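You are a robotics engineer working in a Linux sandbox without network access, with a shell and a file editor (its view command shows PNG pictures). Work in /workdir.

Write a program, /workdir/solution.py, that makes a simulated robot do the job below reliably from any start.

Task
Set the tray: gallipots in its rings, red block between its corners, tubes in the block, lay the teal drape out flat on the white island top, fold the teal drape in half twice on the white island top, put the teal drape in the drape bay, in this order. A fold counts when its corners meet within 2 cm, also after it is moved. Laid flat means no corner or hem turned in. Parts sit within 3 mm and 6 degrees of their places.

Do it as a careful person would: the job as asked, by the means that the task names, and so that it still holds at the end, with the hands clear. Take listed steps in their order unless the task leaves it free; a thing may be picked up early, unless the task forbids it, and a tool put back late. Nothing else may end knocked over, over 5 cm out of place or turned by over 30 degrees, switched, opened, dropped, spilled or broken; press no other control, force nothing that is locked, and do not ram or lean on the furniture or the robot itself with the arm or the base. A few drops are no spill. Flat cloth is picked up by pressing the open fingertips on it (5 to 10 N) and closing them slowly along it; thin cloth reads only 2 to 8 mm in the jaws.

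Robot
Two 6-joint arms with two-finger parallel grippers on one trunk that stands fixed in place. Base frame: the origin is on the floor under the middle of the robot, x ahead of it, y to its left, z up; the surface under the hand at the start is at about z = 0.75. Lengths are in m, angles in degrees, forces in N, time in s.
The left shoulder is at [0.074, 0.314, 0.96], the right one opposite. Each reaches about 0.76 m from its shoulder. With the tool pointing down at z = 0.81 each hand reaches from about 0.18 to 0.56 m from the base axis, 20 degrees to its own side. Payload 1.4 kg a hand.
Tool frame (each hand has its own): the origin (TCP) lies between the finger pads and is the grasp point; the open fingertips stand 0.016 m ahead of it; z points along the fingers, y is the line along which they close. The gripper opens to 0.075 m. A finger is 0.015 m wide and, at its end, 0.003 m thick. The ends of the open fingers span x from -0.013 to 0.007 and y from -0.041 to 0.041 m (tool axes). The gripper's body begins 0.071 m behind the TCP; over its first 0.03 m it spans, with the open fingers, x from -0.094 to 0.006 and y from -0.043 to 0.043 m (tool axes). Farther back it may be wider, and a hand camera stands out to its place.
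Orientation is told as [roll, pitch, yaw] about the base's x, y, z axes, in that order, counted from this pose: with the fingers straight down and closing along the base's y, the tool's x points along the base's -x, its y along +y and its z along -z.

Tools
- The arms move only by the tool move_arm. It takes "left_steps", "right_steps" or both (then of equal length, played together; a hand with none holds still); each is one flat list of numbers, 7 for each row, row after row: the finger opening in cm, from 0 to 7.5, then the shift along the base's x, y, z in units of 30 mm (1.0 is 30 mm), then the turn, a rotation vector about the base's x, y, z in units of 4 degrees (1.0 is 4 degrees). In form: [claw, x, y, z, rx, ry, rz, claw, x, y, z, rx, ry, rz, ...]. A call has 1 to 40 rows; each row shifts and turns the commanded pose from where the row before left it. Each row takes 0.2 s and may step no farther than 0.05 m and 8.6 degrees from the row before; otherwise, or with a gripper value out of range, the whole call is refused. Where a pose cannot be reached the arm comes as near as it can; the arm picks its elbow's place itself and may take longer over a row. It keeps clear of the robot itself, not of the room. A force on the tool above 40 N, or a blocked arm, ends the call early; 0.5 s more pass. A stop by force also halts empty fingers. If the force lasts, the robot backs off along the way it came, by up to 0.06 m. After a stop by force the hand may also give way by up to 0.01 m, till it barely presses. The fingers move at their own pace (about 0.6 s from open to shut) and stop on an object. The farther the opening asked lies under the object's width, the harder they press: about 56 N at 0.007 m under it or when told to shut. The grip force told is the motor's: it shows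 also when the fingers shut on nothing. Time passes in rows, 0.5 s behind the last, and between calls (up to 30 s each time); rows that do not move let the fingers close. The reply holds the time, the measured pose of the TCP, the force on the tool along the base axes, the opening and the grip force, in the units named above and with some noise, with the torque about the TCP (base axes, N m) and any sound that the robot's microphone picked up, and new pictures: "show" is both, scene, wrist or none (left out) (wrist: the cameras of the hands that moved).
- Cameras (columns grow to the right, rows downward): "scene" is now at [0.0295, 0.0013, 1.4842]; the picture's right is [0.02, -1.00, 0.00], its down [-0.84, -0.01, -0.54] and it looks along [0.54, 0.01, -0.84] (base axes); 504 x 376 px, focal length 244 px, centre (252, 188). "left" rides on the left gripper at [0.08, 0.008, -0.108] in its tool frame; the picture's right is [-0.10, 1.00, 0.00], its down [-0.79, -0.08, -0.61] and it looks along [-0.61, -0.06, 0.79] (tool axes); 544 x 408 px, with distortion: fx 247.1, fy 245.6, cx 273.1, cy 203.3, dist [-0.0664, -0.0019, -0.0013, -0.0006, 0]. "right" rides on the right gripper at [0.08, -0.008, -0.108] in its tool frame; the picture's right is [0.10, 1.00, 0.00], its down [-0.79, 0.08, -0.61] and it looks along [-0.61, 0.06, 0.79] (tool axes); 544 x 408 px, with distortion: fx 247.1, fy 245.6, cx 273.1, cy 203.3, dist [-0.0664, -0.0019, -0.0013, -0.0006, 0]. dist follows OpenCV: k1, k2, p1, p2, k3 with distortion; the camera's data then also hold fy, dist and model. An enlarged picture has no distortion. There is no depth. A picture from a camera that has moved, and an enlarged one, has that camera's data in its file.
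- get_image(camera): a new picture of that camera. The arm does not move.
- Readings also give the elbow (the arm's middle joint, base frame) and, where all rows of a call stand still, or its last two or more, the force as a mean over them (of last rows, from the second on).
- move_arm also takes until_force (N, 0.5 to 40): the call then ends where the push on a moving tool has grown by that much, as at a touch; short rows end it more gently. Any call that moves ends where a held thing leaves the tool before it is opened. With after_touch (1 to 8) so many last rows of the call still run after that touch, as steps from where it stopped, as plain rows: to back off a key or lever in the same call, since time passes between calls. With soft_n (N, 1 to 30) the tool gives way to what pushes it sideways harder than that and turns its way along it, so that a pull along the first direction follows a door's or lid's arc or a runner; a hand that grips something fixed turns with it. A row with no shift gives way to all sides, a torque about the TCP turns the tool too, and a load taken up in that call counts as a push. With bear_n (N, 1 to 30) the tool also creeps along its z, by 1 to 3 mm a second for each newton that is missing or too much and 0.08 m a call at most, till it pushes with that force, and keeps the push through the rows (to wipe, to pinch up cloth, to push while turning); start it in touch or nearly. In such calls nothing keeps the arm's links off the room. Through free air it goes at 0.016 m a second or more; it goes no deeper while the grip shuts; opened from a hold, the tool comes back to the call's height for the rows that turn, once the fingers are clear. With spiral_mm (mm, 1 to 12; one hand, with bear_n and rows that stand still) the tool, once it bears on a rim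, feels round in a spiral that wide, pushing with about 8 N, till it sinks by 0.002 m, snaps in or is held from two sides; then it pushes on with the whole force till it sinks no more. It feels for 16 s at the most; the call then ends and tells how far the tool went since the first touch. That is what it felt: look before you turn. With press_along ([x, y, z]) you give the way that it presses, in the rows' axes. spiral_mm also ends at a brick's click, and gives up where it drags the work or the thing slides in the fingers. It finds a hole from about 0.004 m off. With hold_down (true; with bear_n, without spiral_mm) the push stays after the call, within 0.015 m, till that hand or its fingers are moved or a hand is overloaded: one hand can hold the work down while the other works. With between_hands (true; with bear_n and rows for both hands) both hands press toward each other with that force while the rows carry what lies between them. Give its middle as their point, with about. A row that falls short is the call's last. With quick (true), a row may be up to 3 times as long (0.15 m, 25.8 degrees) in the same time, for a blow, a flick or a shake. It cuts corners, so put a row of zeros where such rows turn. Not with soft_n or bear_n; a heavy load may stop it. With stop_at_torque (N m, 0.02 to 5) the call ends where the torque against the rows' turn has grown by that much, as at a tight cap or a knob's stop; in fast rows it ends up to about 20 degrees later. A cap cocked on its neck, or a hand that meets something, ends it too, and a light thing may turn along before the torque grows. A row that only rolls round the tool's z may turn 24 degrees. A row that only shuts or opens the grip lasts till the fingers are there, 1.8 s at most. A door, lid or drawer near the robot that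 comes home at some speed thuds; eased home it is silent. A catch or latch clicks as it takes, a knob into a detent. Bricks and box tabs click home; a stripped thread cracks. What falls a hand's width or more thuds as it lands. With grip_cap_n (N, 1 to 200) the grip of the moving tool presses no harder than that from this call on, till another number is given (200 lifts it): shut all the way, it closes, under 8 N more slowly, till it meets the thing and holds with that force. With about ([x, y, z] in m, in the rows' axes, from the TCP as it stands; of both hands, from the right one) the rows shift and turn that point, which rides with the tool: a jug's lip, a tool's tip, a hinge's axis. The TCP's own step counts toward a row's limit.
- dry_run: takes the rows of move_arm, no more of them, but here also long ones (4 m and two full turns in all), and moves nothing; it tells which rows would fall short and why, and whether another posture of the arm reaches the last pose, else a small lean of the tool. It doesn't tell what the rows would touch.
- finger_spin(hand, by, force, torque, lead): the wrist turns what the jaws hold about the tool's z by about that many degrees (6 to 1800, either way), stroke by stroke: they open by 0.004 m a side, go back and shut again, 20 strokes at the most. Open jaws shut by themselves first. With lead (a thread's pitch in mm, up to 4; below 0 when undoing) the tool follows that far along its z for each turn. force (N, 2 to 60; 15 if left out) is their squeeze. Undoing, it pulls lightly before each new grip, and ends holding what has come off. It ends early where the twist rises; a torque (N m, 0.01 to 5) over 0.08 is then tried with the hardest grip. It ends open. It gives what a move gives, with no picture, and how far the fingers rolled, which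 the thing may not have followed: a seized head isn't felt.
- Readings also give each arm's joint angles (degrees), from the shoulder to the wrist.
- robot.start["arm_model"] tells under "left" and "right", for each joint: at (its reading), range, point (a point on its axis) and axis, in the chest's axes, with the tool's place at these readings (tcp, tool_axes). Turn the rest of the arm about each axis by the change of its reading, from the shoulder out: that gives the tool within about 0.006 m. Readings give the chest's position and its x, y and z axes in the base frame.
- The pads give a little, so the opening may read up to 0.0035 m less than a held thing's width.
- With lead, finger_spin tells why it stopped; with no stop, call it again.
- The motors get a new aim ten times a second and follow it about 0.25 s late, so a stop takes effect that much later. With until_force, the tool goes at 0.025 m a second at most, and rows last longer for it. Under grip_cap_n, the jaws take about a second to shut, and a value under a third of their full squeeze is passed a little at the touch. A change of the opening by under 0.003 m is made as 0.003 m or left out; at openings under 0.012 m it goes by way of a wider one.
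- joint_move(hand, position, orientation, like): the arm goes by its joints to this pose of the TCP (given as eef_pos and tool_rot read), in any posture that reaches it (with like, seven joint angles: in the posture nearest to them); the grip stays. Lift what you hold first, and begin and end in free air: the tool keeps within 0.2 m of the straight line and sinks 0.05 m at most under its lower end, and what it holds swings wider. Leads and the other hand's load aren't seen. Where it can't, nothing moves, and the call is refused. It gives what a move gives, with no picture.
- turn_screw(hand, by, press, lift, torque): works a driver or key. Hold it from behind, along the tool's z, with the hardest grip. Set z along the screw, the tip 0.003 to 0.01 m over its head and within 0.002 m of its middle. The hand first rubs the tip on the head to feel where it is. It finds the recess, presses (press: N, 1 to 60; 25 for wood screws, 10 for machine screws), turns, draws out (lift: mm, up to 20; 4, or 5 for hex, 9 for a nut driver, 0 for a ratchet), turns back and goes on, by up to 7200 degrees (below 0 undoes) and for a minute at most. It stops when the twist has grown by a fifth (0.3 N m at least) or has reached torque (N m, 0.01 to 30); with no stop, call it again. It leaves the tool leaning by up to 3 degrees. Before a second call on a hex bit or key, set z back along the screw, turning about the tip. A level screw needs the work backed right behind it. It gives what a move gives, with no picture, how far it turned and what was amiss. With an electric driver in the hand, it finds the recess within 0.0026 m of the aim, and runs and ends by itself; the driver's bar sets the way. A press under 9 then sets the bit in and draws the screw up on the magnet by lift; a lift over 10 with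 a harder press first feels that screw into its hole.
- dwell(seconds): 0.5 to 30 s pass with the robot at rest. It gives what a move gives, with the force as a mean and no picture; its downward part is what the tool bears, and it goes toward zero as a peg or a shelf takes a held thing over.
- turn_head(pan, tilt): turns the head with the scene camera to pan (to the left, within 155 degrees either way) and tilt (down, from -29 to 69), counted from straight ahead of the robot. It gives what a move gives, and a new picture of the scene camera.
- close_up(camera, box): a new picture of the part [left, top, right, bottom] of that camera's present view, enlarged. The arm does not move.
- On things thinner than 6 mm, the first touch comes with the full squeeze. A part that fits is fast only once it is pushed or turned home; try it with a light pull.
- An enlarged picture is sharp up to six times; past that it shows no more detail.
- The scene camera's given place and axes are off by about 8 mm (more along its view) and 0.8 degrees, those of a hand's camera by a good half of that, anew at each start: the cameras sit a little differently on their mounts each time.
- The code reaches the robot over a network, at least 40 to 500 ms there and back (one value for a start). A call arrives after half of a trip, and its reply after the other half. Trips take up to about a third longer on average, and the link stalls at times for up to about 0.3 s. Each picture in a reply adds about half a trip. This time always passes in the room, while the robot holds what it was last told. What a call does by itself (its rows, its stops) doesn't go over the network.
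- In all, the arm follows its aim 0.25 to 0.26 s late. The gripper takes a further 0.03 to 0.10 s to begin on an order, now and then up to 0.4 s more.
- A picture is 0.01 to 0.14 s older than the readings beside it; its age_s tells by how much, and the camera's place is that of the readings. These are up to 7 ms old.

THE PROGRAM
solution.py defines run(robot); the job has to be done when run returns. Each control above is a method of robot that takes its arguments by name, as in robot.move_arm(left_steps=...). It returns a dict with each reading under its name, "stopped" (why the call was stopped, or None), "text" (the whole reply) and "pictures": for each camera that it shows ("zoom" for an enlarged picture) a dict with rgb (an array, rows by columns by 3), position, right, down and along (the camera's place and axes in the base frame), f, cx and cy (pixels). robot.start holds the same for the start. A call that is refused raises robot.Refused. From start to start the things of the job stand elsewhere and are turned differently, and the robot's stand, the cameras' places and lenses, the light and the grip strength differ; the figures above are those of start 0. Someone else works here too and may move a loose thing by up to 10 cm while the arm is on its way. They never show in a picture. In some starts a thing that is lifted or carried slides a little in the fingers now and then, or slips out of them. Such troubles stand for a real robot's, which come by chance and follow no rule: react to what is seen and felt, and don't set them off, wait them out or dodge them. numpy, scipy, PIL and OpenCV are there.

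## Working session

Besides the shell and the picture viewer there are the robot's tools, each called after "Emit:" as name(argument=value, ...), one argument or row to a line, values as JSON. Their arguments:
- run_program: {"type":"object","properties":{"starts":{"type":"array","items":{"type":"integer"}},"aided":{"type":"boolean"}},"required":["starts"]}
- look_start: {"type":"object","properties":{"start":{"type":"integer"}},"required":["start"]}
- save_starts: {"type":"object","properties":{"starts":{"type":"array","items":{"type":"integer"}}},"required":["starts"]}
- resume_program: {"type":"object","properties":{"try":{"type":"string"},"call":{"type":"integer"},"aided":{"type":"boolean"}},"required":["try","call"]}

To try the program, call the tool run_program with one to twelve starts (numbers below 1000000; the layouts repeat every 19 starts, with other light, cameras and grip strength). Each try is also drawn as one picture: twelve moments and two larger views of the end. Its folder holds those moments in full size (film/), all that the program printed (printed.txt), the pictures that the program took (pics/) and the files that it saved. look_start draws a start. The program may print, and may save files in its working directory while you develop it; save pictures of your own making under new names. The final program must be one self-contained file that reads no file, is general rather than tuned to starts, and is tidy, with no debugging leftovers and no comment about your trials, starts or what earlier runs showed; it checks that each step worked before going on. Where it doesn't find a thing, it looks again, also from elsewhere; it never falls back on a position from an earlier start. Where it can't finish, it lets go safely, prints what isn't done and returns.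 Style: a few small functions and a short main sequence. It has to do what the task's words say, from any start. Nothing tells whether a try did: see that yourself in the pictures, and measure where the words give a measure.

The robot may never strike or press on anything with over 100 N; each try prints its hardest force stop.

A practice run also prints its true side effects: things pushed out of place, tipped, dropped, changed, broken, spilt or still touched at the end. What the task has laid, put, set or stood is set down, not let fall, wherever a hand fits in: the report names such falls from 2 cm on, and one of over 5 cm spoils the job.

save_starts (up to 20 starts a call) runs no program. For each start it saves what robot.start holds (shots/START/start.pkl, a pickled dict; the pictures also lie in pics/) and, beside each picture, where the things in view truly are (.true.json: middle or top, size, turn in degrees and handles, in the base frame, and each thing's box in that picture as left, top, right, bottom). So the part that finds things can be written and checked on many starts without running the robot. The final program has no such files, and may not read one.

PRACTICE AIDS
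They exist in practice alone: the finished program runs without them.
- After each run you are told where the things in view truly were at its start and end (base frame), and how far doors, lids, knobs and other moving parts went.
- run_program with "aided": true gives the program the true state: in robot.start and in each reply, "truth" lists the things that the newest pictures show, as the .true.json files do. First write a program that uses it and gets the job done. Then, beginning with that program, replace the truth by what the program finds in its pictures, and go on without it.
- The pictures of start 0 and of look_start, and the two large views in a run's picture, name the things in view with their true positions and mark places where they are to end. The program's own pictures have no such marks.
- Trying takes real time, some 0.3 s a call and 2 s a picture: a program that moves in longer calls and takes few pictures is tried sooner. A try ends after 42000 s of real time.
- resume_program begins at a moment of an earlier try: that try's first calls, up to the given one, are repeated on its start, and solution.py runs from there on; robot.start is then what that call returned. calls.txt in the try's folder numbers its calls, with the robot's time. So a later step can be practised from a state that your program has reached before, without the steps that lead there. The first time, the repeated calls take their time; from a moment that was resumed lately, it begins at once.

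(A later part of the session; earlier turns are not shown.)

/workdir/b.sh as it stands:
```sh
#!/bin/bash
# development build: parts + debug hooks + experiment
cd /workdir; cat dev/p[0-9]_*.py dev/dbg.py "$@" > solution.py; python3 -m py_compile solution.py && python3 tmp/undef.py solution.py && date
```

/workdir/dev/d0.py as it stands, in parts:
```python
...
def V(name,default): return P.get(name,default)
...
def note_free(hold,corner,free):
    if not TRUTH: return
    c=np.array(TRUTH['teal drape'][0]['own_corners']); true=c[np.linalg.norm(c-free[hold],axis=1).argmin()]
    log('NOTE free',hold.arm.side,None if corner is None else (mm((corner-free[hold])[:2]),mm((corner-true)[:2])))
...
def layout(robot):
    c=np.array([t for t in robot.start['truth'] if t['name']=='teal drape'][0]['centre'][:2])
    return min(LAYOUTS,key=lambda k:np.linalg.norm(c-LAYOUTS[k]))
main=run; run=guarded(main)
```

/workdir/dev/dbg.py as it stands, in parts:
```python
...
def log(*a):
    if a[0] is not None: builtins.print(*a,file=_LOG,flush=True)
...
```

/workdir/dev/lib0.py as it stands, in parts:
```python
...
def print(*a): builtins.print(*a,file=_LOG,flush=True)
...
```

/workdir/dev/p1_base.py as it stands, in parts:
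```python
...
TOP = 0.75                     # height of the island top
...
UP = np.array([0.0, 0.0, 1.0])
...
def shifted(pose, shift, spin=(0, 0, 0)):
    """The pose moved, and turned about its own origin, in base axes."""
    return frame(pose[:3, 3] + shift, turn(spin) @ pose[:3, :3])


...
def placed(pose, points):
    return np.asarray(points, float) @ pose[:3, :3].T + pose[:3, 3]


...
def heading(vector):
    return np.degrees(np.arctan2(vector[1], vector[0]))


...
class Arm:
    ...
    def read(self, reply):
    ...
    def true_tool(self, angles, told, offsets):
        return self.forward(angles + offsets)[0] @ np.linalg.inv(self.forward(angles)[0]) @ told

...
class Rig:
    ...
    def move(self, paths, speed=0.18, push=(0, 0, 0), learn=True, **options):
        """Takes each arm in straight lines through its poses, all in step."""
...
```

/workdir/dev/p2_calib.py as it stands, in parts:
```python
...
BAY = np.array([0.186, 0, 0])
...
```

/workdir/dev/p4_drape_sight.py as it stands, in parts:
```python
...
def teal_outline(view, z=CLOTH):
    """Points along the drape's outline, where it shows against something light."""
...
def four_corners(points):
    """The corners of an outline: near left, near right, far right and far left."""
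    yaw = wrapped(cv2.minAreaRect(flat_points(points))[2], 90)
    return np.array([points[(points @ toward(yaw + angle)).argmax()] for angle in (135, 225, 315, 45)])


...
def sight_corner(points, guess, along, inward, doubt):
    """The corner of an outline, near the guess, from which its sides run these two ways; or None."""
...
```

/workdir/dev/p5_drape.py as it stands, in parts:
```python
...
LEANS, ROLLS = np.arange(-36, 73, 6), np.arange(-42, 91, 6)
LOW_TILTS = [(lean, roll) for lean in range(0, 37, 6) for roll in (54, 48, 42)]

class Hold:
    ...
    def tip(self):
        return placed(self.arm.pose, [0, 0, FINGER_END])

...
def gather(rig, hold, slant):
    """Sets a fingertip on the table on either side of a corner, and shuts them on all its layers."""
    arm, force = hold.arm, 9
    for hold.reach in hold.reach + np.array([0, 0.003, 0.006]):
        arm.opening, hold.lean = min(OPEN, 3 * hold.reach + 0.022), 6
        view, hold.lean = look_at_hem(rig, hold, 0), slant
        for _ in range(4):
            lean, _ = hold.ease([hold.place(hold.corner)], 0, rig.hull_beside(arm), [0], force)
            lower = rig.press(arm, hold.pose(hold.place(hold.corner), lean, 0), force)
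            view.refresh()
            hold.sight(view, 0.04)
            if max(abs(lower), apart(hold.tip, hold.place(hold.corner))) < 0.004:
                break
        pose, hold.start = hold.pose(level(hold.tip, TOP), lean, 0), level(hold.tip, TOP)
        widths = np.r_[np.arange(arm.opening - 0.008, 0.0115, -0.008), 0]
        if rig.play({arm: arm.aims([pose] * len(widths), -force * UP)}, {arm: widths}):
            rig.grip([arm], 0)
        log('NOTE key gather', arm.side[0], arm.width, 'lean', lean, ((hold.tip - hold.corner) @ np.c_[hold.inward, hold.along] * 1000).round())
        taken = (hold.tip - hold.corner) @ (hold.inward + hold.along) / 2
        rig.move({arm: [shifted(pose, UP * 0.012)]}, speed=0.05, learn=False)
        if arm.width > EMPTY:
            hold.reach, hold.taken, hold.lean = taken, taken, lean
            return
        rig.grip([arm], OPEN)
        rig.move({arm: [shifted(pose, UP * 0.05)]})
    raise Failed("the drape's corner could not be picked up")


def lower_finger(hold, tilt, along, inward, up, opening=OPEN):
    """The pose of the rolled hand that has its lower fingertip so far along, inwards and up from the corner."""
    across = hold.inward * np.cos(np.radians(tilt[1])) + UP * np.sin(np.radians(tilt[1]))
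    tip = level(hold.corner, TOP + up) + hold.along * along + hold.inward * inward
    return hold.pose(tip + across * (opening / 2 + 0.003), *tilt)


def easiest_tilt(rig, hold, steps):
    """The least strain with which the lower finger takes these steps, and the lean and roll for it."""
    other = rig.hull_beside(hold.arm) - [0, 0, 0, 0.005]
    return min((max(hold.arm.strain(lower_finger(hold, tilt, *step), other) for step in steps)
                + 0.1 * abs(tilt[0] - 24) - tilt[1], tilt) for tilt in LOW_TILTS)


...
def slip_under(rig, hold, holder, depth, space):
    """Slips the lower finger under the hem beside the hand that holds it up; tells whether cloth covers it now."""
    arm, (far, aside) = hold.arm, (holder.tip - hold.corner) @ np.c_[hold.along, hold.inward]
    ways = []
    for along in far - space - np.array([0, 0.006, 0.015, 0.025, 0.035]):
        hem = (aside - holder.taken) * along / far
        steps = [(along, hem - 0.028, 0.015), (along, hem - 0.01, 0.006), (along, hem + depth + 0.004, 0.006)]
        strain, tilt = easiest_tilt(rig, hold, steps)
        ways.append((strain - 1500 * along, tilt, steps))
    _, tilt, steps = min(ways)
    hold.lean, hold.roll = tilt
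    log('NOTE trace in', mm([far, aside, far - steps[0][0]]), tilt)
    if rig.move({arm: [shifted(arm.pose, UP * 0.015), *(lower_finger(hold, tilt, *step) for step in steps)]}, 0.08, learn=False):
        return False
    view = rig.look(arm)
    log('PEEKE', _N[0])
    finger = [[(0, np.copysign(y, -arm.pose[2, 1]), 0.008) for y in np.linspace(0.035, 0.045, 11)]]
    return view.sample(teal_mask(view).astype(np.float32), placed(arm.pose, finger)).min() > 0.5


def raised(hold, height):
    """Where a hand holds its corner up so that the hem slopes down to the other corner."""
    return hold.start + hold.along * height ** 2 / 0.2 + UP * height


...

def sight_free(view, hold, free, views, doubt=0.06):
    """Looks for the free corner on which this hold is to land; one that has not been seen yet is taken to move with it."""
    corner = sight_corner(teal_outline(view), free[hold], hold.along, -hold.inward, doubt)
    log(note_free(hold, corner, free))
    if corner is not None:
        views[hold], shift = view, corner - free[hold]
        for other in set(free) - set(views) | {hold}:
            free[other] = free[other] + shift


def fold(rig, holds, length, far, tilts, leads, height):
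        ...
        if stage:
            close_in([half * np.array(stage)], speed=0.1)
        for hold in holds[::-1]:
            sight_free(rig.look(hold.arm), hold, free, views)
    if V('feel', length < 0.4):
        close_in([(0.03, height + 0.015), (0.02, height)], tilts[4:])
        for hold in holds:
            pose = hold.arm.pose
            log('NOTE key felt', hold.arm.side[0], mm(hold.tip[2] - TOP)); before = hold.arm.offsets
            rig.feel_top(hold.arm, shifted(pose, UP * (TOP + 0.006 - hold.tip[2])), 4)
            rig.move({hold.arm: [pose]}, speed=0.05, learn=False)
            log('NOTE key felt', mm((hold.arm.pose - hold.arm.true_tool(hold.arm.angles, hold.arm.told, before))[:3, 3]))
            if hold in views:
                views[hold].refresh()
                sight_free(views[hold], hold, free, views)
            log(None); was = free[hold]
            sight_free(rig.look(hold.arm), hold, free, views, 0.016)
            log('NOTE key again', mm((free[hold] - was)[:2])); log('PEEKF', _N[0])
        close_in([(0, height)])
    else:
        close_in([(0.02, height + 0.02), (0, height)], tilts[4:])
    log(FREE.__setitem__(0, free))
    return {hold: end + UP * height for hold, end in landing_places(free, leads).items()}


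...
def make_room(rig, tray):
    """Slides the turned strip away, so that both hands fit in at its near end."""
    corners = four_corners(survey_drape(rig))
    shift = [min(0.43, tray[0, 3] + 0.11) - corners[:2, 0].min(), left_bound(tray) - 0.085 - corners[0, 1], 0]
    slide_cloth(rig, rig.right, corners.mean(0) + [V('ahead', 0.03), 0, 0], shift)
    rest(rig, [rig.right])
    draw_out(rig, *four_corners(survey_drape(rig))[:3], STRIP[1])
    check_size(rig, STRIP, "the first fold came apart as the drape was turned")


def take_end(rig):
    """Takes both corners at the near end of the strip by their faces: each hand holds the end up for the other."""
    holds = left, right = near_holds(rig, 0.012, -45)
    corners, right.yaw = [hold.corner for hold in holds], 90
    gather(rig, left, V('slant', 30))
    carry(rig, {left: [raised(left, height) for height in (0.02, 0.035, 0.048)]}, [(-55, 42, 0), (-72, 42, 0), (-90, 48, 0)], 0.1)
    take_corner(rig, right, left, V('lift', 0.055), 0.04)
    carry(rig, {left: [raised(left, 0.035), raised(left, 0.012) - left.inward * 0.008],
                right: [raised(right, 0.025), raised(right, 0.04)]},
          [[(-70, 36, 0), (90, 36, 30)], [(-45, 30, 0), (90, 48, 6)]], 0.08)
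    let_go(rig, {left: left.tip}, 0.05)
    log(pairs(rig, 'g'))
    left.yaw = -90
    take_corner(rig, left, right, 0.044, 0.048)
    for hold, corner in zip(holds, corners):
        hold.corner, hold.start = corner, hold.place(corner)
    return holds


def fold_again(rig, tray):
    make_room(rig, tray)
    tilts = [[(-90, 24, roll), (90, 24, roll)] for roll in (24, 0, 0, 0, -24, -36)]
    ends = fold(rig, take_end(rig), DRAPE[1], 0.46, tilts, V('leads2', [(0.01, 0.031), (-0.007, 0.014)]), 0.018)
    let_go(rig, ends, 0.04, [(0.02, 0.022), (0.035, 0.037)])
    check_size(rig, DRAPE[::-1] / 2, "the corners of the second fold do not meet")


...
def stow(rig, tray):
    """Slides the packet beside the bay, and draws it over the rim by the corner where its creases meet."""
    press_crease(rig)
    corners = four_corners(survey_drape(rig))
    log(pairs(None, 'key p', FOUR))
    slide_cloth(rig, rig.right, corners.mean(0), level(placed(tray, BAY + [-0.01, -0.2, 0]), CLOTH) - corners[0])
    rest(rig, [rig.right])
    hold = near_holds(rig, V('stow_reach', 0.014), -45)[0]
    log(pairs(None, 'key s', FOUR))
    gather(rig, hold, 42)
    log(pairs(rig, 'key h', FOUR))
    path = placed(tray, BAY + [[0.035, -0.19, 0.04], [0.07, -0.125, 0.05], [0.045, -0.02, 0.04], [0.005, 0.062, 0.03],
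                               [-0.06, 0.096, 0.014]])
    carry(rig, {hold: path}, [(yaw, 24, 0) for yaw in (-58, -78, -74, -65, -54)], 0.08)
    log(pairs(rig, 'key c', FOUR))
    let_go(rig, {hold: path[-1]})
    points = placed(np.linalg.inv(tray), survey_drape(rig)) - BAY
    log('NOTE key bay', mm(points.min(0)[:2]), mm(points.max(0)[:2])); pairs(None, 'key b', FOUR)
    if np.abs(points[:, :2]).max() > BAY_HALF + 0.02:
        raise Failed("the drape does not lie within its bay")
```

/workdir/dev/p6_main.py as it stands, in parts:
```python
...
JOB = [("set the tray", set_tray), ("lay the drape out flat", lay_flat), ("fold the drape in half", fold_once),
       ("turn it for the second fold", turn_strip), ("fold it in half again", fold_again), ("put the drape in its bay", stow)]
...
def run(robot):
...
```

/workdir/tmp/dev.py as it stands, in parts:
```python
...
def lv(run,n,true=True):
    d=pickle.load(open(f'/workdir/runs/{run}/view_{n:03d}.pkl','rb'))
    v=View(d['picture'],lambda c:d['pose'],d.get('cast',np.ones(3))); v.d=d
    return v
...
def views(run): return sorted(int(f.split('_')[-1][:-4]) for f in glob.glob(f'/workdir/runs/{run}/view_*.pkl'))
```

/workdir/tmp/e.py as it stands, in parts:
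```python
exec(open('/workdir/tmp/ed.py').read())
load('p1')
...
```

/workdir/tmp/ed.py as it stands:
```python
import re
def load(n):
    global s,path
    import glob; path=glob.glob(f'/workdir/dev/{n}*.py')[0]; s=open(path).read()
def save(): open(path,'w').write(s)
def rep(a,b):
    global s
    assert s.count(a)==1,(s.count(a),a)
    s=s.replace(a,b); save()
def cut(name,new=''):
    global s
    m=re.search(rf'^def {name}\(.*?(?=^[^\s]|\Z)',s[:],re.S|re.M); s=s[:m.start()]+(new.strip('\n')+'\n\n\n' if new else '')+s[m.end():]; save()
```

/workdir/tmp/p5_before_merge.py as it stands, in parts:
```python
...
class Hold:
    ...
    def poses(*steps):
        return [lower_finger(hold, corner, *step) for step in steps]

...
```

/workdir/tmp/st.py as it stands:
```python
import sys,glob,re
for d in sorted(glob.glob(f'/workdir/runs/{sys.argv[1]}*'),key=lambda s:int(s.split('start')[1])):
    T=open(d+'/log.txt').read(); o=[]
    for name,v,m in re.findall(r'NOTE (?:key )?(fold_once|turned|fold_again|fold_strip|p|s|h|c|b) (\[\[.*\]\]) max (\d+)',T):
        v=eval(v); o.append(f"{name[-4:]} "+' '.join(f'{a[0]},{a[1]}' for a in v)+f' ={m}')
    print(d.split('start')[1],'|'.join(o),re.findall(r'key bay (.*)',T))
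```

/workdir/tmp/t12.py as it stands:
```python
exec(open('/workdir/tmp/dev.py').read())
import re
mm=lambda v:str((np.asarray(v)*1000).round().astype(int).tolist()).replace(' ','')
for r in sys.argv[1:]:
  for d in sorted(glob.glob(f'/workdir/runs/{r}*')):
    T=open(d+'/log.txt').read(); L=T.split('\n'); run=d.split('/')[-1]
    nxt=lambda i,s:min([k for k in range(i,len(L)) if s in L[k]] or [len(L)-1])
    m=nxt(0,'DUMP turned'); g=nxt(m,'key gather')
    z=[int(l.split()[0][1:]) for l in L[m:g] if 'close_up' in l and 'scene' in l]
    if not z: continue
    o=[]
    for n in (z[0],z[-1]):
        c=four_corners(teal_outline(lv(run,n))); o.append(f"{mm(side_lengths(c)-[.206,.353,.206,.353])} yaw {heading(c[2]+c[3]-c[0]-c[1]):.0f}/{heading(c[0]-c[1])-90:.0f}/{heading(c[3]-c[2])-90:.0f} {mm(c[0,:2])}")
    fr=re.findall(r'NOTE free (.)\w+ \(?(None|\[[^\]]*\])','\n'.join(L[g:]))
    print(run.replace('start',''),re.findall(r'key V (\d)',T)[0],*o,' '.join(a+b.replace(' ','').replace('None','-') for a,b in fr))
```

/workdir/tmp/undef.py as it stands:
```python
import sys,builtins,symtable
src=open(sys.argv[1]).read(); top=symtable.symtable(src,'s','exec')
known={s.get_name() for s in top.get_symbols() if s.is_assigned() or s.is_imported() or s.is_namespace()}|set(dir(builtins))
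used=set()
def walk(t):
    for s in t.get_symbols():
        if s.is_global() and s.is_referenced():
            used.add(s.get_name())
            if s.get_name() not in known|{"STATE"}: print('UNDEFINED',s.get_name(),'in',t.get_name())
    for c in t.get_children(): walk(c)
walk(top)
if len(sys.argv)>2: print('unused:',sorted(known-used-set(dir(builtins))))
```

```bash
cd /workdir && python3 tmp/t12.py 105; cat dev/dbg.py | head -80; cat dev/e43.py
```

```text
105_76 1 [-36,14,-5,12] yaw 2/6/6 [309,-88] [-6,22,-7,19] yaw -8/-7/-6 [442,-48] r- l- r- l- r[-11,59] l- l- r[-1,-5] r-
105_77 2 [-3,6,-4,1] yaw -3/-0/1 [332,-63] [-15,23,-5,11] yaw -10/-10/-6 [419,-87] r[-4,13] l- r[0,0] l[5,3] r[0,-1] l[0,0] l[-2,2] l[11,-6] r[0,-1] r[-9,-11]
105_78 1 [-33,11,-6,-14] yaw 5/4/11 [319,-112] [-12,28,-9,13] yaw -0/-1/3 [419,-96] r[1,-2] l[-2,1] r[2,0] l[0,1] r[0,3] l[0,1] l[0,0] l[6,-3] r[-1,-5] r[2,-3]
105_79 2 [-3,23,-9,0] yaw 4/4/11 [308,-56] [-4,28,-11,11] yaw -9/-9/-4 [444,-49] r- l- r- l- r- l- l- r-
105_80 1 [-6,18,-9,2] yaw -1/-0/4 [329,-75] [-6,23,-9,17] yaw -14/-13/-11 [455,-76] r- l[4,-14] r[-12,11] l[-2,1] r[0,2] l[0,1] l[0,-1] l[2,-5] r[-1,-2] r[-7,-2]
105_81 2 [-43,21,-8,8] yaw 4/5/9 [309,-82] [-5,24,-11,13] yaw -7/-7/-3 [456,-41] r[-11,10] l- r[1,1] l[2,-7] r[0,0] l[-1,1] l[1,-1] l[0,-3] r[-1,-3] r[-2,-4]
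105_82 1 [-22,27,-9,4] yaw -0/-1/5 [322,-59] [-8,31,-12,14] yaw -12/-13/-8 [455,-41] 
105_83 2 [-21,18,-6,7] yaw 1/2/6 [315,-61] [-6,22,-9,12] yaw -8/-7/-4 [448,-55] r[-3,28] l- r[-1,-1] l[-6,-7] r[0,0] l[0,1] l[0,0] l- r[0,0] r[-4,-4]
105_84 1 [-14,17,-7,3] yaw -2/-2/2 [327,-71] [-15,24,-3,12] yaw -10/-9/-6 [433,-83] r[-1,12] l- r[2,2] l[-2,2] r[0,0] l[-1,2] l[0,0] l[5,-1] r[-1,-3] r[-5,1]
105_85 2 [-3,15,-11,9] yaw -2/-1/1 [321,-101] [-3,18,-11,14] yaw -5/-3/-2 [425,-131] r[-15,20] l- r[4,2] l[5,-2] r[1,0] l[-1,0] l[-1,1] l[-9,0] r[-1,-4] r[10,3]
105_86 1 [-21,5,-5,4] yaw -2/-1/-1 [328,-82] [-6,7,-4,17] yaw -16/-14/-17 [460,-69] 
105_87 2 [-6,13,-4,2] yaw -1/0/3 [320,-46] [-6,21,-4,11] yaw -7/-5/-2 [423,-68] r[-7,15] l- r[1,1] l[7,-11] r[0,0] l[-2,1] l[-1,1] l[0,-3] r[-1,-3] r[-4,-6]

# ---- development only
import builtins, pickle, time, sys
np.set_printoptions(precision=4,suppress=True,linewidth=200)
_LOG=open("log.txt","w")
def log(*a):
    if a[0] is not None: builtins.print(*a,file=_LOG,flush=True)
QUALITY=[]
def quality(spare): QUALITY[:] = np.round(spare).astype(int).tolist()
TRUTH={}
_call=Rig.call
_N=[0]
_T=[time.process_time()]
def call(self,tool,**kw):
    cpu=time.process_time()-_T[0]
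    r=_call(self,tool,**kw); _N[0]+=1; _T[0]=time.process_time()
    if r.get('truth'):
        names={t['name'] for t in r['truth']}
        for n in names: TRUTH[n]=[t for t in r['truth'] if t['name']==n]
    s=f"#{_N[0]} {tool} t={r.get('time')}"+(f" cpu={cpu:.1f}" if cpu>1 else '')
    for a in self.arms:
        if a.side+'_steps' in kw:
            e=''
            if hasattr(a,'goal'): e='err '+str(((a.forward(a.angles)[0]-a.forward(a.goal)[0])[:3,3]*1000).round(1))+str(np.degrees(a.angles-a.goal).round(1))
            s+=f" | {a.side[0]} n={len(kw[a.side+'_steps'])//7} at {a.point} {e} F{a.force} w={a.width} g={r[a.side+'_grasp_force']}"
    s+=' '+str({k:v for k,v in kw.items() if not k.endswith('_steps')} or '')
    extra=[l for l in r['text'].split('\n') if not l.startswith(('time','left_','right_','chest','head','left joints','right joints')) and 'times; it has' not in l]
    log(s,*extra)
    return r
Rig.call=call
_view=Rig.view
VIEWS=[]
def view(self,picture,arm=None):
    v=_view(self,picture,arm); v.n=_N[0]
    pickle.dump(dict(n=_N[0],picture={k:x for k,x in picture.items()},pose=v.pose,side=arm and arm.side,tool=arm.pose if arm else None,width=arm.width if arm else None,arms=[a.pose for a in self.arms],state=[{k:x for k,x in a.__dict__.items()} for a in self.arms],head=self.head_errors,cast=self.casts[arm.side if arm else 'scene'],truth=dict(TRUTH)),open(f'view_{_N[0]:03d}.pkl','wb'))
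    return v
Rig.view=view
def dump(rig,name,**extra):
    pickle.dump(dict(arms=[{k:v for k,v in a.__dict__.items()} for a in rig.arms],head=rig.head_errors,casts=rig.casts,eyes=[(rig.eyes[a][0].pose,rig.eyes[a][0].lens,rig.eyes[a][0].dist,rig.eyes[a][0].size,rig.eyes[a][1]) for a in rig.arms],n=_N[0],**extra),open(name+'.pkl','wb'))
    log('DUMP',name,'at call',_N[0])
def drape_truth(rig):
    t=TRUTH.get('teal drape')
    if t: log('DRAPE',{k:v for k,v in t[0].items() if k not in('name','corners')}); return np.array(t[0]['own_corners'])

def restore(robot):
    import base64
    sts=[pickle.loads(base64.b64decode(x)) for x in STATE]
    st=min(sts,key=lambda st:sum(np.abs(np.radians(robot.start[d['side']+'_joint angles'])[JOINTS]-d['angles']).sum() for d in st['arms'])+abs(st['time']-robot.start['time'])*(0.01 if st['time'] else 0))
    rig=Rig.__new__(Rig); rig.robot=robot; rig.arms=[]
    for d in st['arms']:
        a=Arm.__new__(Arm); a.obstacles=np.zeros((0,4)); a.__dict__.update(d); rig.arms.append(a)
    rig.left,rig.right=rig.arms; rig.head_errors=st['head']; _N[0]=st['n']
    rig.casts=st.get('casts') or {c:np.ones(3) for c in('scene','left','right')}
    rig.eyes={}
    for a,e in zip(rig.arms,st.get('eyes',[None,None])):
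        if e is None: rig.eyes[a]=(rig.look(a),a.pose); continue
        v=View.__new__(View); v.pose,v.lens,v.dist,v.size=e[:4]; rig.eyes[a]=(v,e[4])
    rig.look()
    return rig,st
def corners(rig=None):
    if not TRUTH: return np.zeros((4,3))
    if rig: rig.look()
    t=TRUTH['teal drape'][0]; c=np.array(t['own_corners'])
    log('DRAPE',(c[:,:3]*1000).round().astype(int).tolist(),{k:v for k,v in t.items() if k not in('name','corners','own_corners','box','centre','size')})
    return c
def snap(rig,pts=None):
    c=corners(rig) if pts is None else pts
    m=np.array(TRUTH['teal drape'][0]['centre']); pts=np.vstack([c,m])
    return rig.zoom(np.vstack([pts+[0.06,0.06,0],pts-[0.06,0.06,0]]))

_clear=Rig.clearance
def clearance(self,aims):
    c=_clear(self,aims)
    if c<0.03: log('NOTE key clearance',round(c,3))
    for a,L in aims.items():
        ob=min(ball_gap(a.hull(q+a.offsets),a.obstacles[a.obstacles[:,2]>TOP+0.015]) for q in L)
        if ob<0.004: log('NOTE key obstacle',a.side[0],round(ob,3),_N[0]+1)
    return c
Rig.clearance=clearance
def again(rig,hold,free):
JOB[0]=('x',set_tubes); P['play']=0.04
@guarded
def run(robot):
    if layout(robot)%2: P.update(bite=0.0365,leads1=[(0.003, 0.005), (0.001, -0.001)])
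    log('NOTE key V',len(P)); main(robot)
```

```bash
cd /workdir && cat > tmp/e1.py <<'EOF'
exec(open('/workdir/tmp/ed.py').read())
load('p5')
rep("for lean in range(0, 37, 6) for roll","for lean in range(0, 43, 6) for roll")
rep("- [0, 0, 0, 0.005]\n    return min(","- [0, 0, 0, 0.008]\n    return min(")
rep("(-72, 42, 0), (-90, 48, 0)], 0.1)","(-72, 48, 0), (-90, 54, -12)], 0.1)")
rep("(90, 48, 6)]], 0.08)","(90, 54, 0)]], 0.08)")
rep("raised(left, 0.012) - left.inward * 0.008]","raised(left, 0.012) - left.inward * V('back', 0.02)]")
rep("(along, hem - 0.01, 0.006), (along, hem + depth + 0.004, 0.006)]","(along, hem - 0.01, 0.008), (along, hem + depth + 0.004, V('entry', 0.011))]")
rep("""    if rig.move({arm: [shifted(arm.pose, UP * 0.015), *(lower_finger(hold, tilt, *step) for step in steps)]}, 0.08, learn=False):
        return False
""","""    poses = [lower_finger(hold, tilt, *step) for step in steps]
    if rig.move({arm: [shifted(arm.pose, UP * 0.015), *poses[:2]]}, 0.08) or rig.move({arm: poses[2:]}, 0.04, learn=False):
        return False
""")
rep("3 * hold.reach + 0.022","3 * hold.reach + 0.028")
rep("corners.mean(0) + [V('ahead', 0.03), 0, 0], shift)","corners.mean(0) - [0, 0.016, 0], shift)")
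rep("[(0.01, 0.031), (-0.007, 0.014)]","[(0.01, 0.031), (-0.004, 0.012)]")
EOF
python3 tmp/e1.py; python3 tmp/st.py 105 | sed -E 's/once[^|]*\|rned[^|]*\|//'; grep -n "key gather" runs/105_*/log.txt | sed 's/.*start//; s/\/log.txt:[0-9]*:NOTE key//' | awk '{printf "%s; ", $0} NR%4==0 {print ""}'; cat tmp/vm.py tmp/v2.py
```

```text
76 gain 3,-7 12,-26 12,-20 =28|p 3,-7 12,-26 10,-28 =29|s 3,-7 10,-28 7,-29 =29|h 2,-8 9,-29 6,-30 =30|c 3,-5 14,-25 6,-25 =28|b 3,-5 14,-25 6,-26 =28 ['[-94, -120] [116, 122]']
77 gain -1,-11 -1,-21 -1,-7 =21|p -1,-12 -1,-21 -1,-8 =21|s -1,-11 -1,-21 -1,-8 =21|h -2,-11 -2,-21 -2,-8 =21|c 0,-9 0,-16 -5,-7 =20|b 0,-9 -1,-16 -5,-7 =19 ['[-107, -125] [127, 119]']
78 gain 4,-8 7,-10 2,-4 =12|p 4,-8 4,-9 -5,-2 =12|s 4,-8 4,-9 -5,-2 =12|h 4,-8 4,-9 -7,-3 =13|c 4,-4 4,-5 -8,-1 =13|b 4,-5 4,-5 -8,-2 =13 ['[-102, -108] [119, 121]']
79 once -14,0 -3,8 =26|rned 0,12 8,6 =25 []
80 gain -2,-5 3,-13 -2,-8 =13|p -1,-6 0,-17 -7,-12 =17|s -1,-6 -1,-17 -7,-12 =17|h -1,-6 -1,-17 -8,-11 =17|c -1,-2 -1,-16 -12,-11 =16|b 0,-3 0,-16 -11,-12 =16 ['[-118, -120] [112, 131]']
81 gain 0,-7 -2,-11 -7,-8 =11|p 0,-7 -2,-11 -9,-7 =12|s -1,-7 -4,-10 -10,-6 =12|h -1,-7 -5,-10 -11,-6 =13|c -1,-4 -4,-8 -12,-5 =13|b -1,-4 -4,-7 -12,-5 =13 ['[-99, -111] [123, 118]']
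82 once -12,3 9,10 =24|rned 3,10 9,-8 =23 []
83 gain -2,-9 3,-5 -3,-7 =9|p -1,-10 1,-5 -7,-6 =10|s -3,-9 0,-4 -8,-5 =10|h -4,-9 0,-5 -9,-4 =11|c -3,-8 0,-4 -10,-6 =12|b -3,-8 0,-4 -10,-7 =13 ['[-84, -99] [135, 119]']
84 gain 0,-10 6,-12 3,-4 =13|p 0,-9 4,-10 -5,-4 =11|s -1,-9 3,-11 -6,-4 =11|h -1,-9 3,-11 -6,-4 =11|c 2,-7 6,-7 -8,-3 =14|b 2,-7 5,-7 -8,-3 =13 ['[-110, -118] [117, 117]']
85 gain -1,2 0,-8 -9,-9 =13|p -1,1 -4,-6 -13,-7 =16|s -1,2 -3,-6 -12,-7 =15|h -1,1 -3,-5 -12,-5 =14|c 0,1 1,-1 -5,-8 =10|b 0,1 0,-2 -7,-9 =12 ['[-73, -99] [139, 144]']
86 once 8,-4 5,6 =16|rned -3,-9 5,-4 =15 []
87 gain -2,-10 -2,-17 -5,-12 =17|p -2,-10 -4,-16 -7,-10 =16|s -3,-10 -6,-15 -8,-10 =16|h -3,-10 -7,-15 -9,-10 =16|c -2,-7 -4,-12 -9,-8 =13|b -1,-7 -4,-12 -9,-8 =13 ['[-100, -118] [117, 119]']
76 gather l 0.0026 lean 30 [ 9. 11.]; 76 gather l 0.0022 lean 42 [17. 14.]; 77 gather l 0.0032 lean 30 [14. 12.]; 77 gather l 0.0022 lean 42 [ 9. 11.]; 
78 gather l 0.0025 lean 30 [10. 13.]; 78 gather l 0.0034 lean 36 [16. 16.]; 79 gather l 0.0024 lean 30 [11. 19.]; 80 gather l 0.0022 lean 30 [14. 13.]; 
80 gather l 0.0029 lean 42 [12. 21.]; 81 gather l 0.0026 lean 30 [11. 14.]; 81 gather l 0.0054 lean 42 [13. 11.]; 82 gather l 0.0025 lean 30 [11. 12.]; 
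82 gather l 0.0025 lean 30 [14. 14.]; 83 gather l 0.0022 lean 30 [10. 12.]; 83 gather l 0.0022 lean 42 [15.  9.]; 84 gather l 0.0031 lean 30 [13. 12.]; 
84 gather l 0.0025 lean 42 [18.  9.]; 85 gather l 0.0023 lean 30 [12.  8.]; 85 gather l 0.0081 lean 36 [18.  7.]; 86 gather l 0.0023 lean 30 [ 8. 14.]; 
86 gather l 0.007 lean 36 [15. 11.]; 87 gather l 0.0019 lean 30 [ 9. 11.]; 87 gather l 0.0026 lean 42 [13. 11.]; # vm.py cols scale run:n run:n ... (n may be 'z' for all scene zooms after call 24, 'last')
exec(open('/workdir/tmp/dev.py').read())
cols,sc=int(sys.argv[1]),float(sys.argv[2]); ims=[]
for a in sys.argv[3:]:
    run,ns=a.split(':'); run=glob.glob(f'/workdir/runs/{run.replace("_","_start")}')[0].split('/')[-1]
    for n in ns.split(','):
        V=views(run)
        if n=='z': L=[k for k in V if k>24 and lv(run,k).d['side'] is None and lv(run,k).lens[0,0]>300]
        elif n=='w': L=[k for k in V if k>24 and lv(run,k).d['side']]
        elif n[0]=='-': L=[V[int(n)]]
        else: L=[int(n)]
        for k in L:
            im=cv2.resize(bgr(lv(run,k)),None,fx=sc,fy=sc,interpolation=cv2.INTER_AREA); cv2.putText(im,f'{a.split(":")[0]}#{k}',(3,12),0,0.42,(0,0,255)); ims.append(im)
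tile(ims,cols)
# v2.py cols scale marker k runs...   k-th head zoom after (k>0) or before (k<0) the first marker line
exec(open('/workdir/tmp/dev.py').read())
import re
cols,sc,mark,k=int(sys.argv[1]),float(sys.argv[2]),sys.argv[3],int(sys.argv[4]); ims=[]
for r in sys.argv[5:]:
  for d in sorted(glob.glob(f'/workdir/runs/{r}*')):
    L=open(d+'/log.txt').read().split('\n'); m=[i for i,l in enumerate(L) if re.search(mark,l)]
    if not m: continue
    z=[int(l.split()[0][1:]) for l in (L[m[0]:] if k>0 else L[:m[0]]) if 'close_up' in l and 'scene' in l]
    if len(z)<abs(k): continue
    n=z[k-1 if k>0 else k]; run=d.split('/')[-1]
    im=cv2.resize(bgr(lv(run,n)),None,fx=sc,fy=sc,interpolation=cv2.INTER_AREA); cv2.putText(im,f'{run.replace("start","")}#{n}',(3,12),0,0.42,(0,0,255)); ims.append(im)
tile(ims,cols)
```

```bash
cd /workdir && python3 tmp/v2.py 3 0.9 "key bay" -1 105_start85 105_start83 105_start80 105_start78 105_start87 105_start81
```

```text
(no output)
```

View /workdir/tmp/m.png

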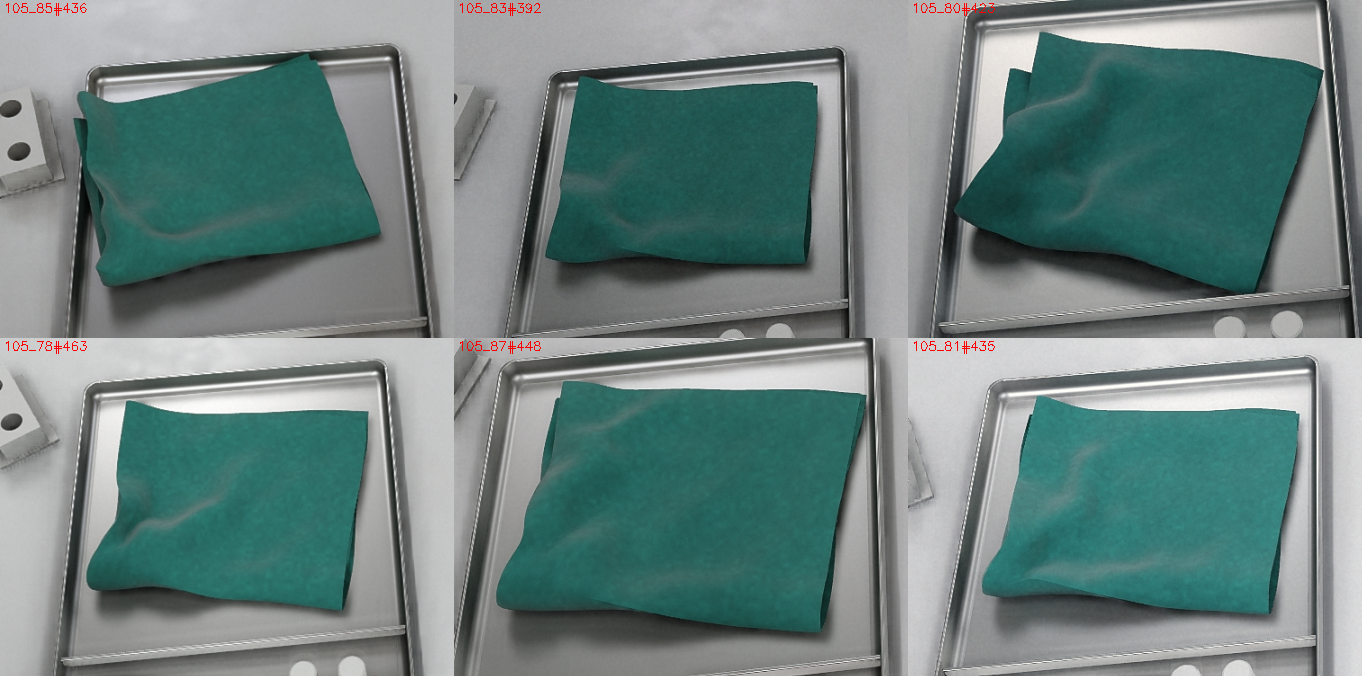

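```bash
cd /workdir && cat > tmp/t13.py <<'EOF'
exec(open('/workdir/tmp/dev.py').read())
import re
mm=lambda v:str((np.asarray(v)*1000).round().astype(int).tolist()).replace(' ','')
for r in sys.argv[1:]:
  for d in sorted(glob.glob(f'/workdir/runs/{r}*')):
    T=open(d+'/log.txt').read(); L=T.split('\n'); run=d.split('/')[-1]
    if 'key bay' not in T: continue
    g=max(i for i,l in enumerate(L) if 'key gather' in l); b=max(i for i,l in enumerate(L) if 'key bay' in l)
    z=lambda a:[int(l.split()[0][1:]) for l in L[:a] if 'close_up' in l and 'scene' in l]
    try: tray=pickle.load(open(sorted(glob.glob(d+'/[fst]*.pkl'))[0],'rb'))['tray']
    except: continue
    o=[]
    for n in (z(g)[-2],z(g)[-1],z(b)[-1]):
        c=four_corners(teal_outline(lv(run,n))); c=placed(np.linalg.inv(tray),c)-BAY
        o.append(f"yaw {heading(c[2]-c[1]):.0f}/{heading(c[0]-c[1])-90:.0f}/{heading(c[3]-c[2])-90:.0f} {mm(c[0,:2])}")
    print(run.replace('start',''),mm(tray[:2,3]),*o,'mid',mm(c.mean(0)[:2]),L[g][17:],L[b][13:].replace(' ',''))
EOF
python3 tmp/t13.py 100 101 102 103 104 105
```

```text
100_37 [319,179] yaw 7/9/8 [-217,-246] yaw -2/0/-3 [9,-180] yaw -7/-6/-4 [-72,119] mid [10,11]  0.0027 lean 42 [16. 18.] [-94,-107][113,121]
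100_38 [308,182] yaw -13/-13/-19 [-193,-191] yaw -15/-15/-22 [-7,-197] yaw -13/-13/-10 [-56,119] mid [11,5]  0.0027 lean 42 [16. 15.] [-101,-118][120,120]
100_41 [328,235] yaw 10/5/5 [-235,-322] yaw -2/-6/-9 [11,-184] yaw -9/-12/-10 [-59,120] mid [9,10]  0.0052 lean 42 [12. 11.] [-102,-108][117,123]
100_46 [304,184] yaw -1/-2/-6 [-203,-274] yaw -5/-6/-12 [-1,-196] yaw -8/-5/-7 [-70,119] mid [12,6]  0.0031 lean 36 [20. 17.] [-89,-110][118,120]
100_47 [309,77] yaw -5/-6/-13 [-194,-183] yaw -3/-5/-11 [-20,-201] yaw -13/-12/-15 [-61,121] mid [9,0]  0.0029 lean 36 [12. 12.] [-103,-117][128,121]
100_51 [308,228] yaw -14/-15/-19 [-182,-250] yaw -20/-21/-27 [3,-190] yaw -12/-14/-14 [-60,118] mid [9,-6]  0.0019 lean 42 [12.  8.] [-110,-124][128,119]
100_52 [294,85] yaw 11/6/1 [-219,-184] yaw 8/2/-3 [-4,-196] yaw -4/-5/-3 [-67,116] mid [11,15]  0.0035 lean 36 [17. 21.] [-85,-93][107,119]
100_54 [310,175] yaw -18/-21/-23 [-159,-162] yaw -19/-21/-25 [-3,-200] yaw -14/-16/-14 [-54,125] mid [7,6]  0.0027 lean 42 [19. 16.] [-112,-121][123,127]
100_55 [302,185] yaw -7/-7/-11 [-203,-276] yaw -10/-10/-17 [-4,-196] yaw -4/-8/-3 [-66,117] mid [7,6]  0.0024 lean 42 [11. 12.] [-95,-113][115,118]
101_57 [310,183] yaw -5/-12/-11 [-185,-234] yaw -11/-18/-19 [4,-191] yaw -8/-15/-9 [-46,126] mid [12,14]  0.0029 lean 42 [16. 13.] [-102,-101][113,128]
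101_58 [303,176] yaw -4/-8/-9 [-188,-217] yaw -12/-16/-18 [3,-190] yaw -14/-16/-14 [-54,121] mid [5,4]  0.0031 lean 42 [13. 10.] [-111,-119][118,121]
101_59 [313,132] yaw -3/-7/-9 [-205,-206] yaw -6/-10/-14 [-7,-198] yaw -6/-11/-12 [-57,112] mid [16,-1]  0.0022 lean 42 [14.  8.] [-98,-114][129,113]
101_61 [351,135] yaw 11/8/8 [-273,-215] yaw 0/-2/-5 [10,-182] yaw -13/-16/-13 [-48,124] mid [12,8]  0.0056 lean 42 [19. 11.] [-103,-114][123,124]
101_62 [354,229] yaw -2/-7/-10 [-244,-281] yaw -9/-12/-20 [3,-190] yaw -4/-9/-9 [-62,116] mid [14,8]  0.0051 lean 42 [15.  9.] [-95,-106][124,122]
101_64 [351,229] yaw -5/-12/-9 [-220,-277] yaw -26/-34/-33 [43,-180] yaw -14/-18/-12 [-42,122] mid [8,5]  0.0047 lean 42 [10. 13.] [-108,-120][113,123]
101_66 [307,77] yaw 4/-5/-5 [-203,-165] yaw 1/-7/-9 [-1,-199] yaw -6/-12/-3 [-54,137] mid [7,21]  0.005 lean 36 [12. 16.] [-98,-97][96,137]
101_67 [346,126] yaw -9/-16/-18 [-216,-192] yaw -12/-18/-24 [-8,-199] yaw -9/-15/-12 [-52,116] mid [9,8]  0.0029 lean 42 [16. 17.] [-105,-106][116,121]
101_68 [307,230] yaw -5/-4/-11 [-206,-288] yaw -14/-12/-23 [11,-188] yaw -11/-11/-17 [-53,116] mid [16,-1]  0.0023 lean 42 [14. 10.] [-93,-124][140,116]
104_43 [354,231] yaw -16/-19/-22 [-218,-221] yaw -29/-32/-36 [21,-190] yaw -5/-9/-7 [-60,119] mid [15,9]  0.0041 lean 42 [18.  6.] [-93,-108][122,122]
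104_63 [349,230] yaw -7/-9/-8 [-243,-225] yaw -20/-23/-25 [26,-188] yaw -9/-13/-12 [-54,117] mid [18,-14]  0.0021 lean 42 [16.  9.] [-104,-124][134,117]
104_65 [305,183] yaw 1/1/-4 [-220,-262] yaw -7/-6/-13 [5,-191] yaw -9/-11/-10 [-59,116] mid [15,1]  0.0026 lean 42 [12.  9.] [-98,-118][127,118]
104_69 [293,235] yaw 5/1/1 [-203,-348] yaw -1/-4/-7 [-1,-190] yaw -5/-5/-5 [-63,114] mid [17,10]  0.0037 lean 36 [11. 12.] [-80,-106][117,123]
104_71 [296,85] yaw -1/-5/-6 [-199,-200] yaw -1/-5/-8 [-7,-197] yaw -7/-9/-8 [-61,112] mid [12,4]  0.0027 lean 36 [14. 16.] [-96,-109][117,115]
104_72 [290,80] yaw 2/-0/-3 [-215,-210] yaw 2/-1/-6 [-9,-201] yaw -6/-7/-6 [-67,114] mid [12,10]  0.0046 lean 36 [15. 13.] [-93,-105][115,116]
104_74 [302,186] yaw 5/2/1 [-219,-268] yaw -4/-7/-10 [10,-188] yaw -14/-12/-11 [-56,120] mid [12,5]  0.0026 lean 42 [13. 11.] [-98,-125][124,122]
105_76 [311,182] yaw -4/-4/-6 [-198,-153] yaw -9/-8/-11 [-1,-191] yaw -11/-13/-9 [-48,121] mid [14,1]  0.0022 lean 42 [17. 14.] [-94,-120][116,122]
105_77 [302,176] yaw -16/-14/-21 [-177,-218] yaw -18/-15/-24 [-5,-196] yaw -12/-16/-13 [-49,119] mid [12,-3]  0.0022 lean 42 [ 9. 11.] [-107,-125][127,119]
105_78 [312,132] yaw -0/-4/-4 [-201,-220] yaw -3/-7/-8 [-2,-196] yaw -9/-12/-9 [-61,117] mid [10,8]  0.0034 lean 36 [16. 16.] [-102,-108][119,121]
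105_80 [352,134] yaw -20/-24/-24 [-209,-180] yaw -23/-26/-27 [-5,-196] yaw -17/-23/-16 [-34,131] mid [4,7]  0.0029 lean 42 [12. 21.] [-118,-120][112,131]
105_81 [355,229] yaw -2/-7/-8 [-246,-260] yaw -12/-18/-21 [20,-188] yaw -6/-11/-11 [-59,116] mid [12,3]  0.0054 lean 42 [13. 11.] [-99,-111][123,118]
105_83 [349,227] yaw 1/-6/-6 [-241,-244] yaw -10/-17/-20 [3,-188] yaw -2/-8/-10 [-52,118] mid [25,11]  0.0022 lean 42 [15.  9.] [-84,-99][135,119]
105_84 [304,183] yaw -12/-17/-17 [-172,-214] yaw -15/-19/-20 [-6,-199] yaw -10/-14/-11 [-59,116] mid [6,1]  0.0025 lean 42 [18.  9.] [-110,-118][117,117]
105_85 [309,78] yaw 6/1/-1 [-207,-196] yaw 6/0/-4 [-12,-202] yaw 14/7/7 [-71,110] mid [34,25]  0.0081 lean 36 [18.  7.] [-73,-99][139,144]
105_87 [306,228] yaw -7/-10/-11 [-187,-271] yaw -12/-15/-17 [-1,-195] yaw -10/-12/-10 [-56,116] mid [10,1]  0.0026 lean 42 [13. 11.] [-100,-118][117,119]
```

```bash
cd /workdir && cat > tmp/e1.py <<'EOF'
exec(open('/workdir/tmp/ed.py').read())
load('p5')
rep("[-0.06, 0.096, 0.014]","[-0.072, 0.095, 0.014]")
cut('sight_free','''
def sight_free(view, hold, free, views, doubts=(0.06, 0.1)):
    """Looks for the free corner on which this hold is to land; one that has not been seen yet is taken to move with it."""
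    points = teal_outline(view)
    sightings = [sight_corner(points, free[hold], hold.along, -hold.inward, doubt) for doubt in doubts]
    corner = next((corner for corner in sightings if corner is not None), None)
    log(note_free(hold, corner, free))
    if corner is not None:
        views[hold], shift = view, corner - free[hold]
        for other in set(free) - set(views) | {hold}:
            free[other] = free[other] + shift
''')
rep("""            log('NOTE key felt', hold.arm.side[0], mm(hold.tip[2] - TOP)); before = hold.arm.offsets
""","")
rep("""            log('NOTE key felt', mm((hold.arm.pose - hold.arm.true_tool(hold.arm.angles, hold.arm.told, before))[:3, 3]))
""","")
rep("free, views, 0.016)","free, views, [0.016])")
EOF
python3 tmp/e1.py; cat > dev/e45.py <<'EOF'
JOB[0]=('x',set_tubes); P['play']=0.04
@guarded
def run(robot):
    if layout(robot)%2: P.update(back=0.014)
    log('NOTE key V',len(P)); main(robot)
EOF
./b.sh dev/d0.py dev/e45.py
```

```text
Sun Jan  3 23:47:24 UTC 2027
```

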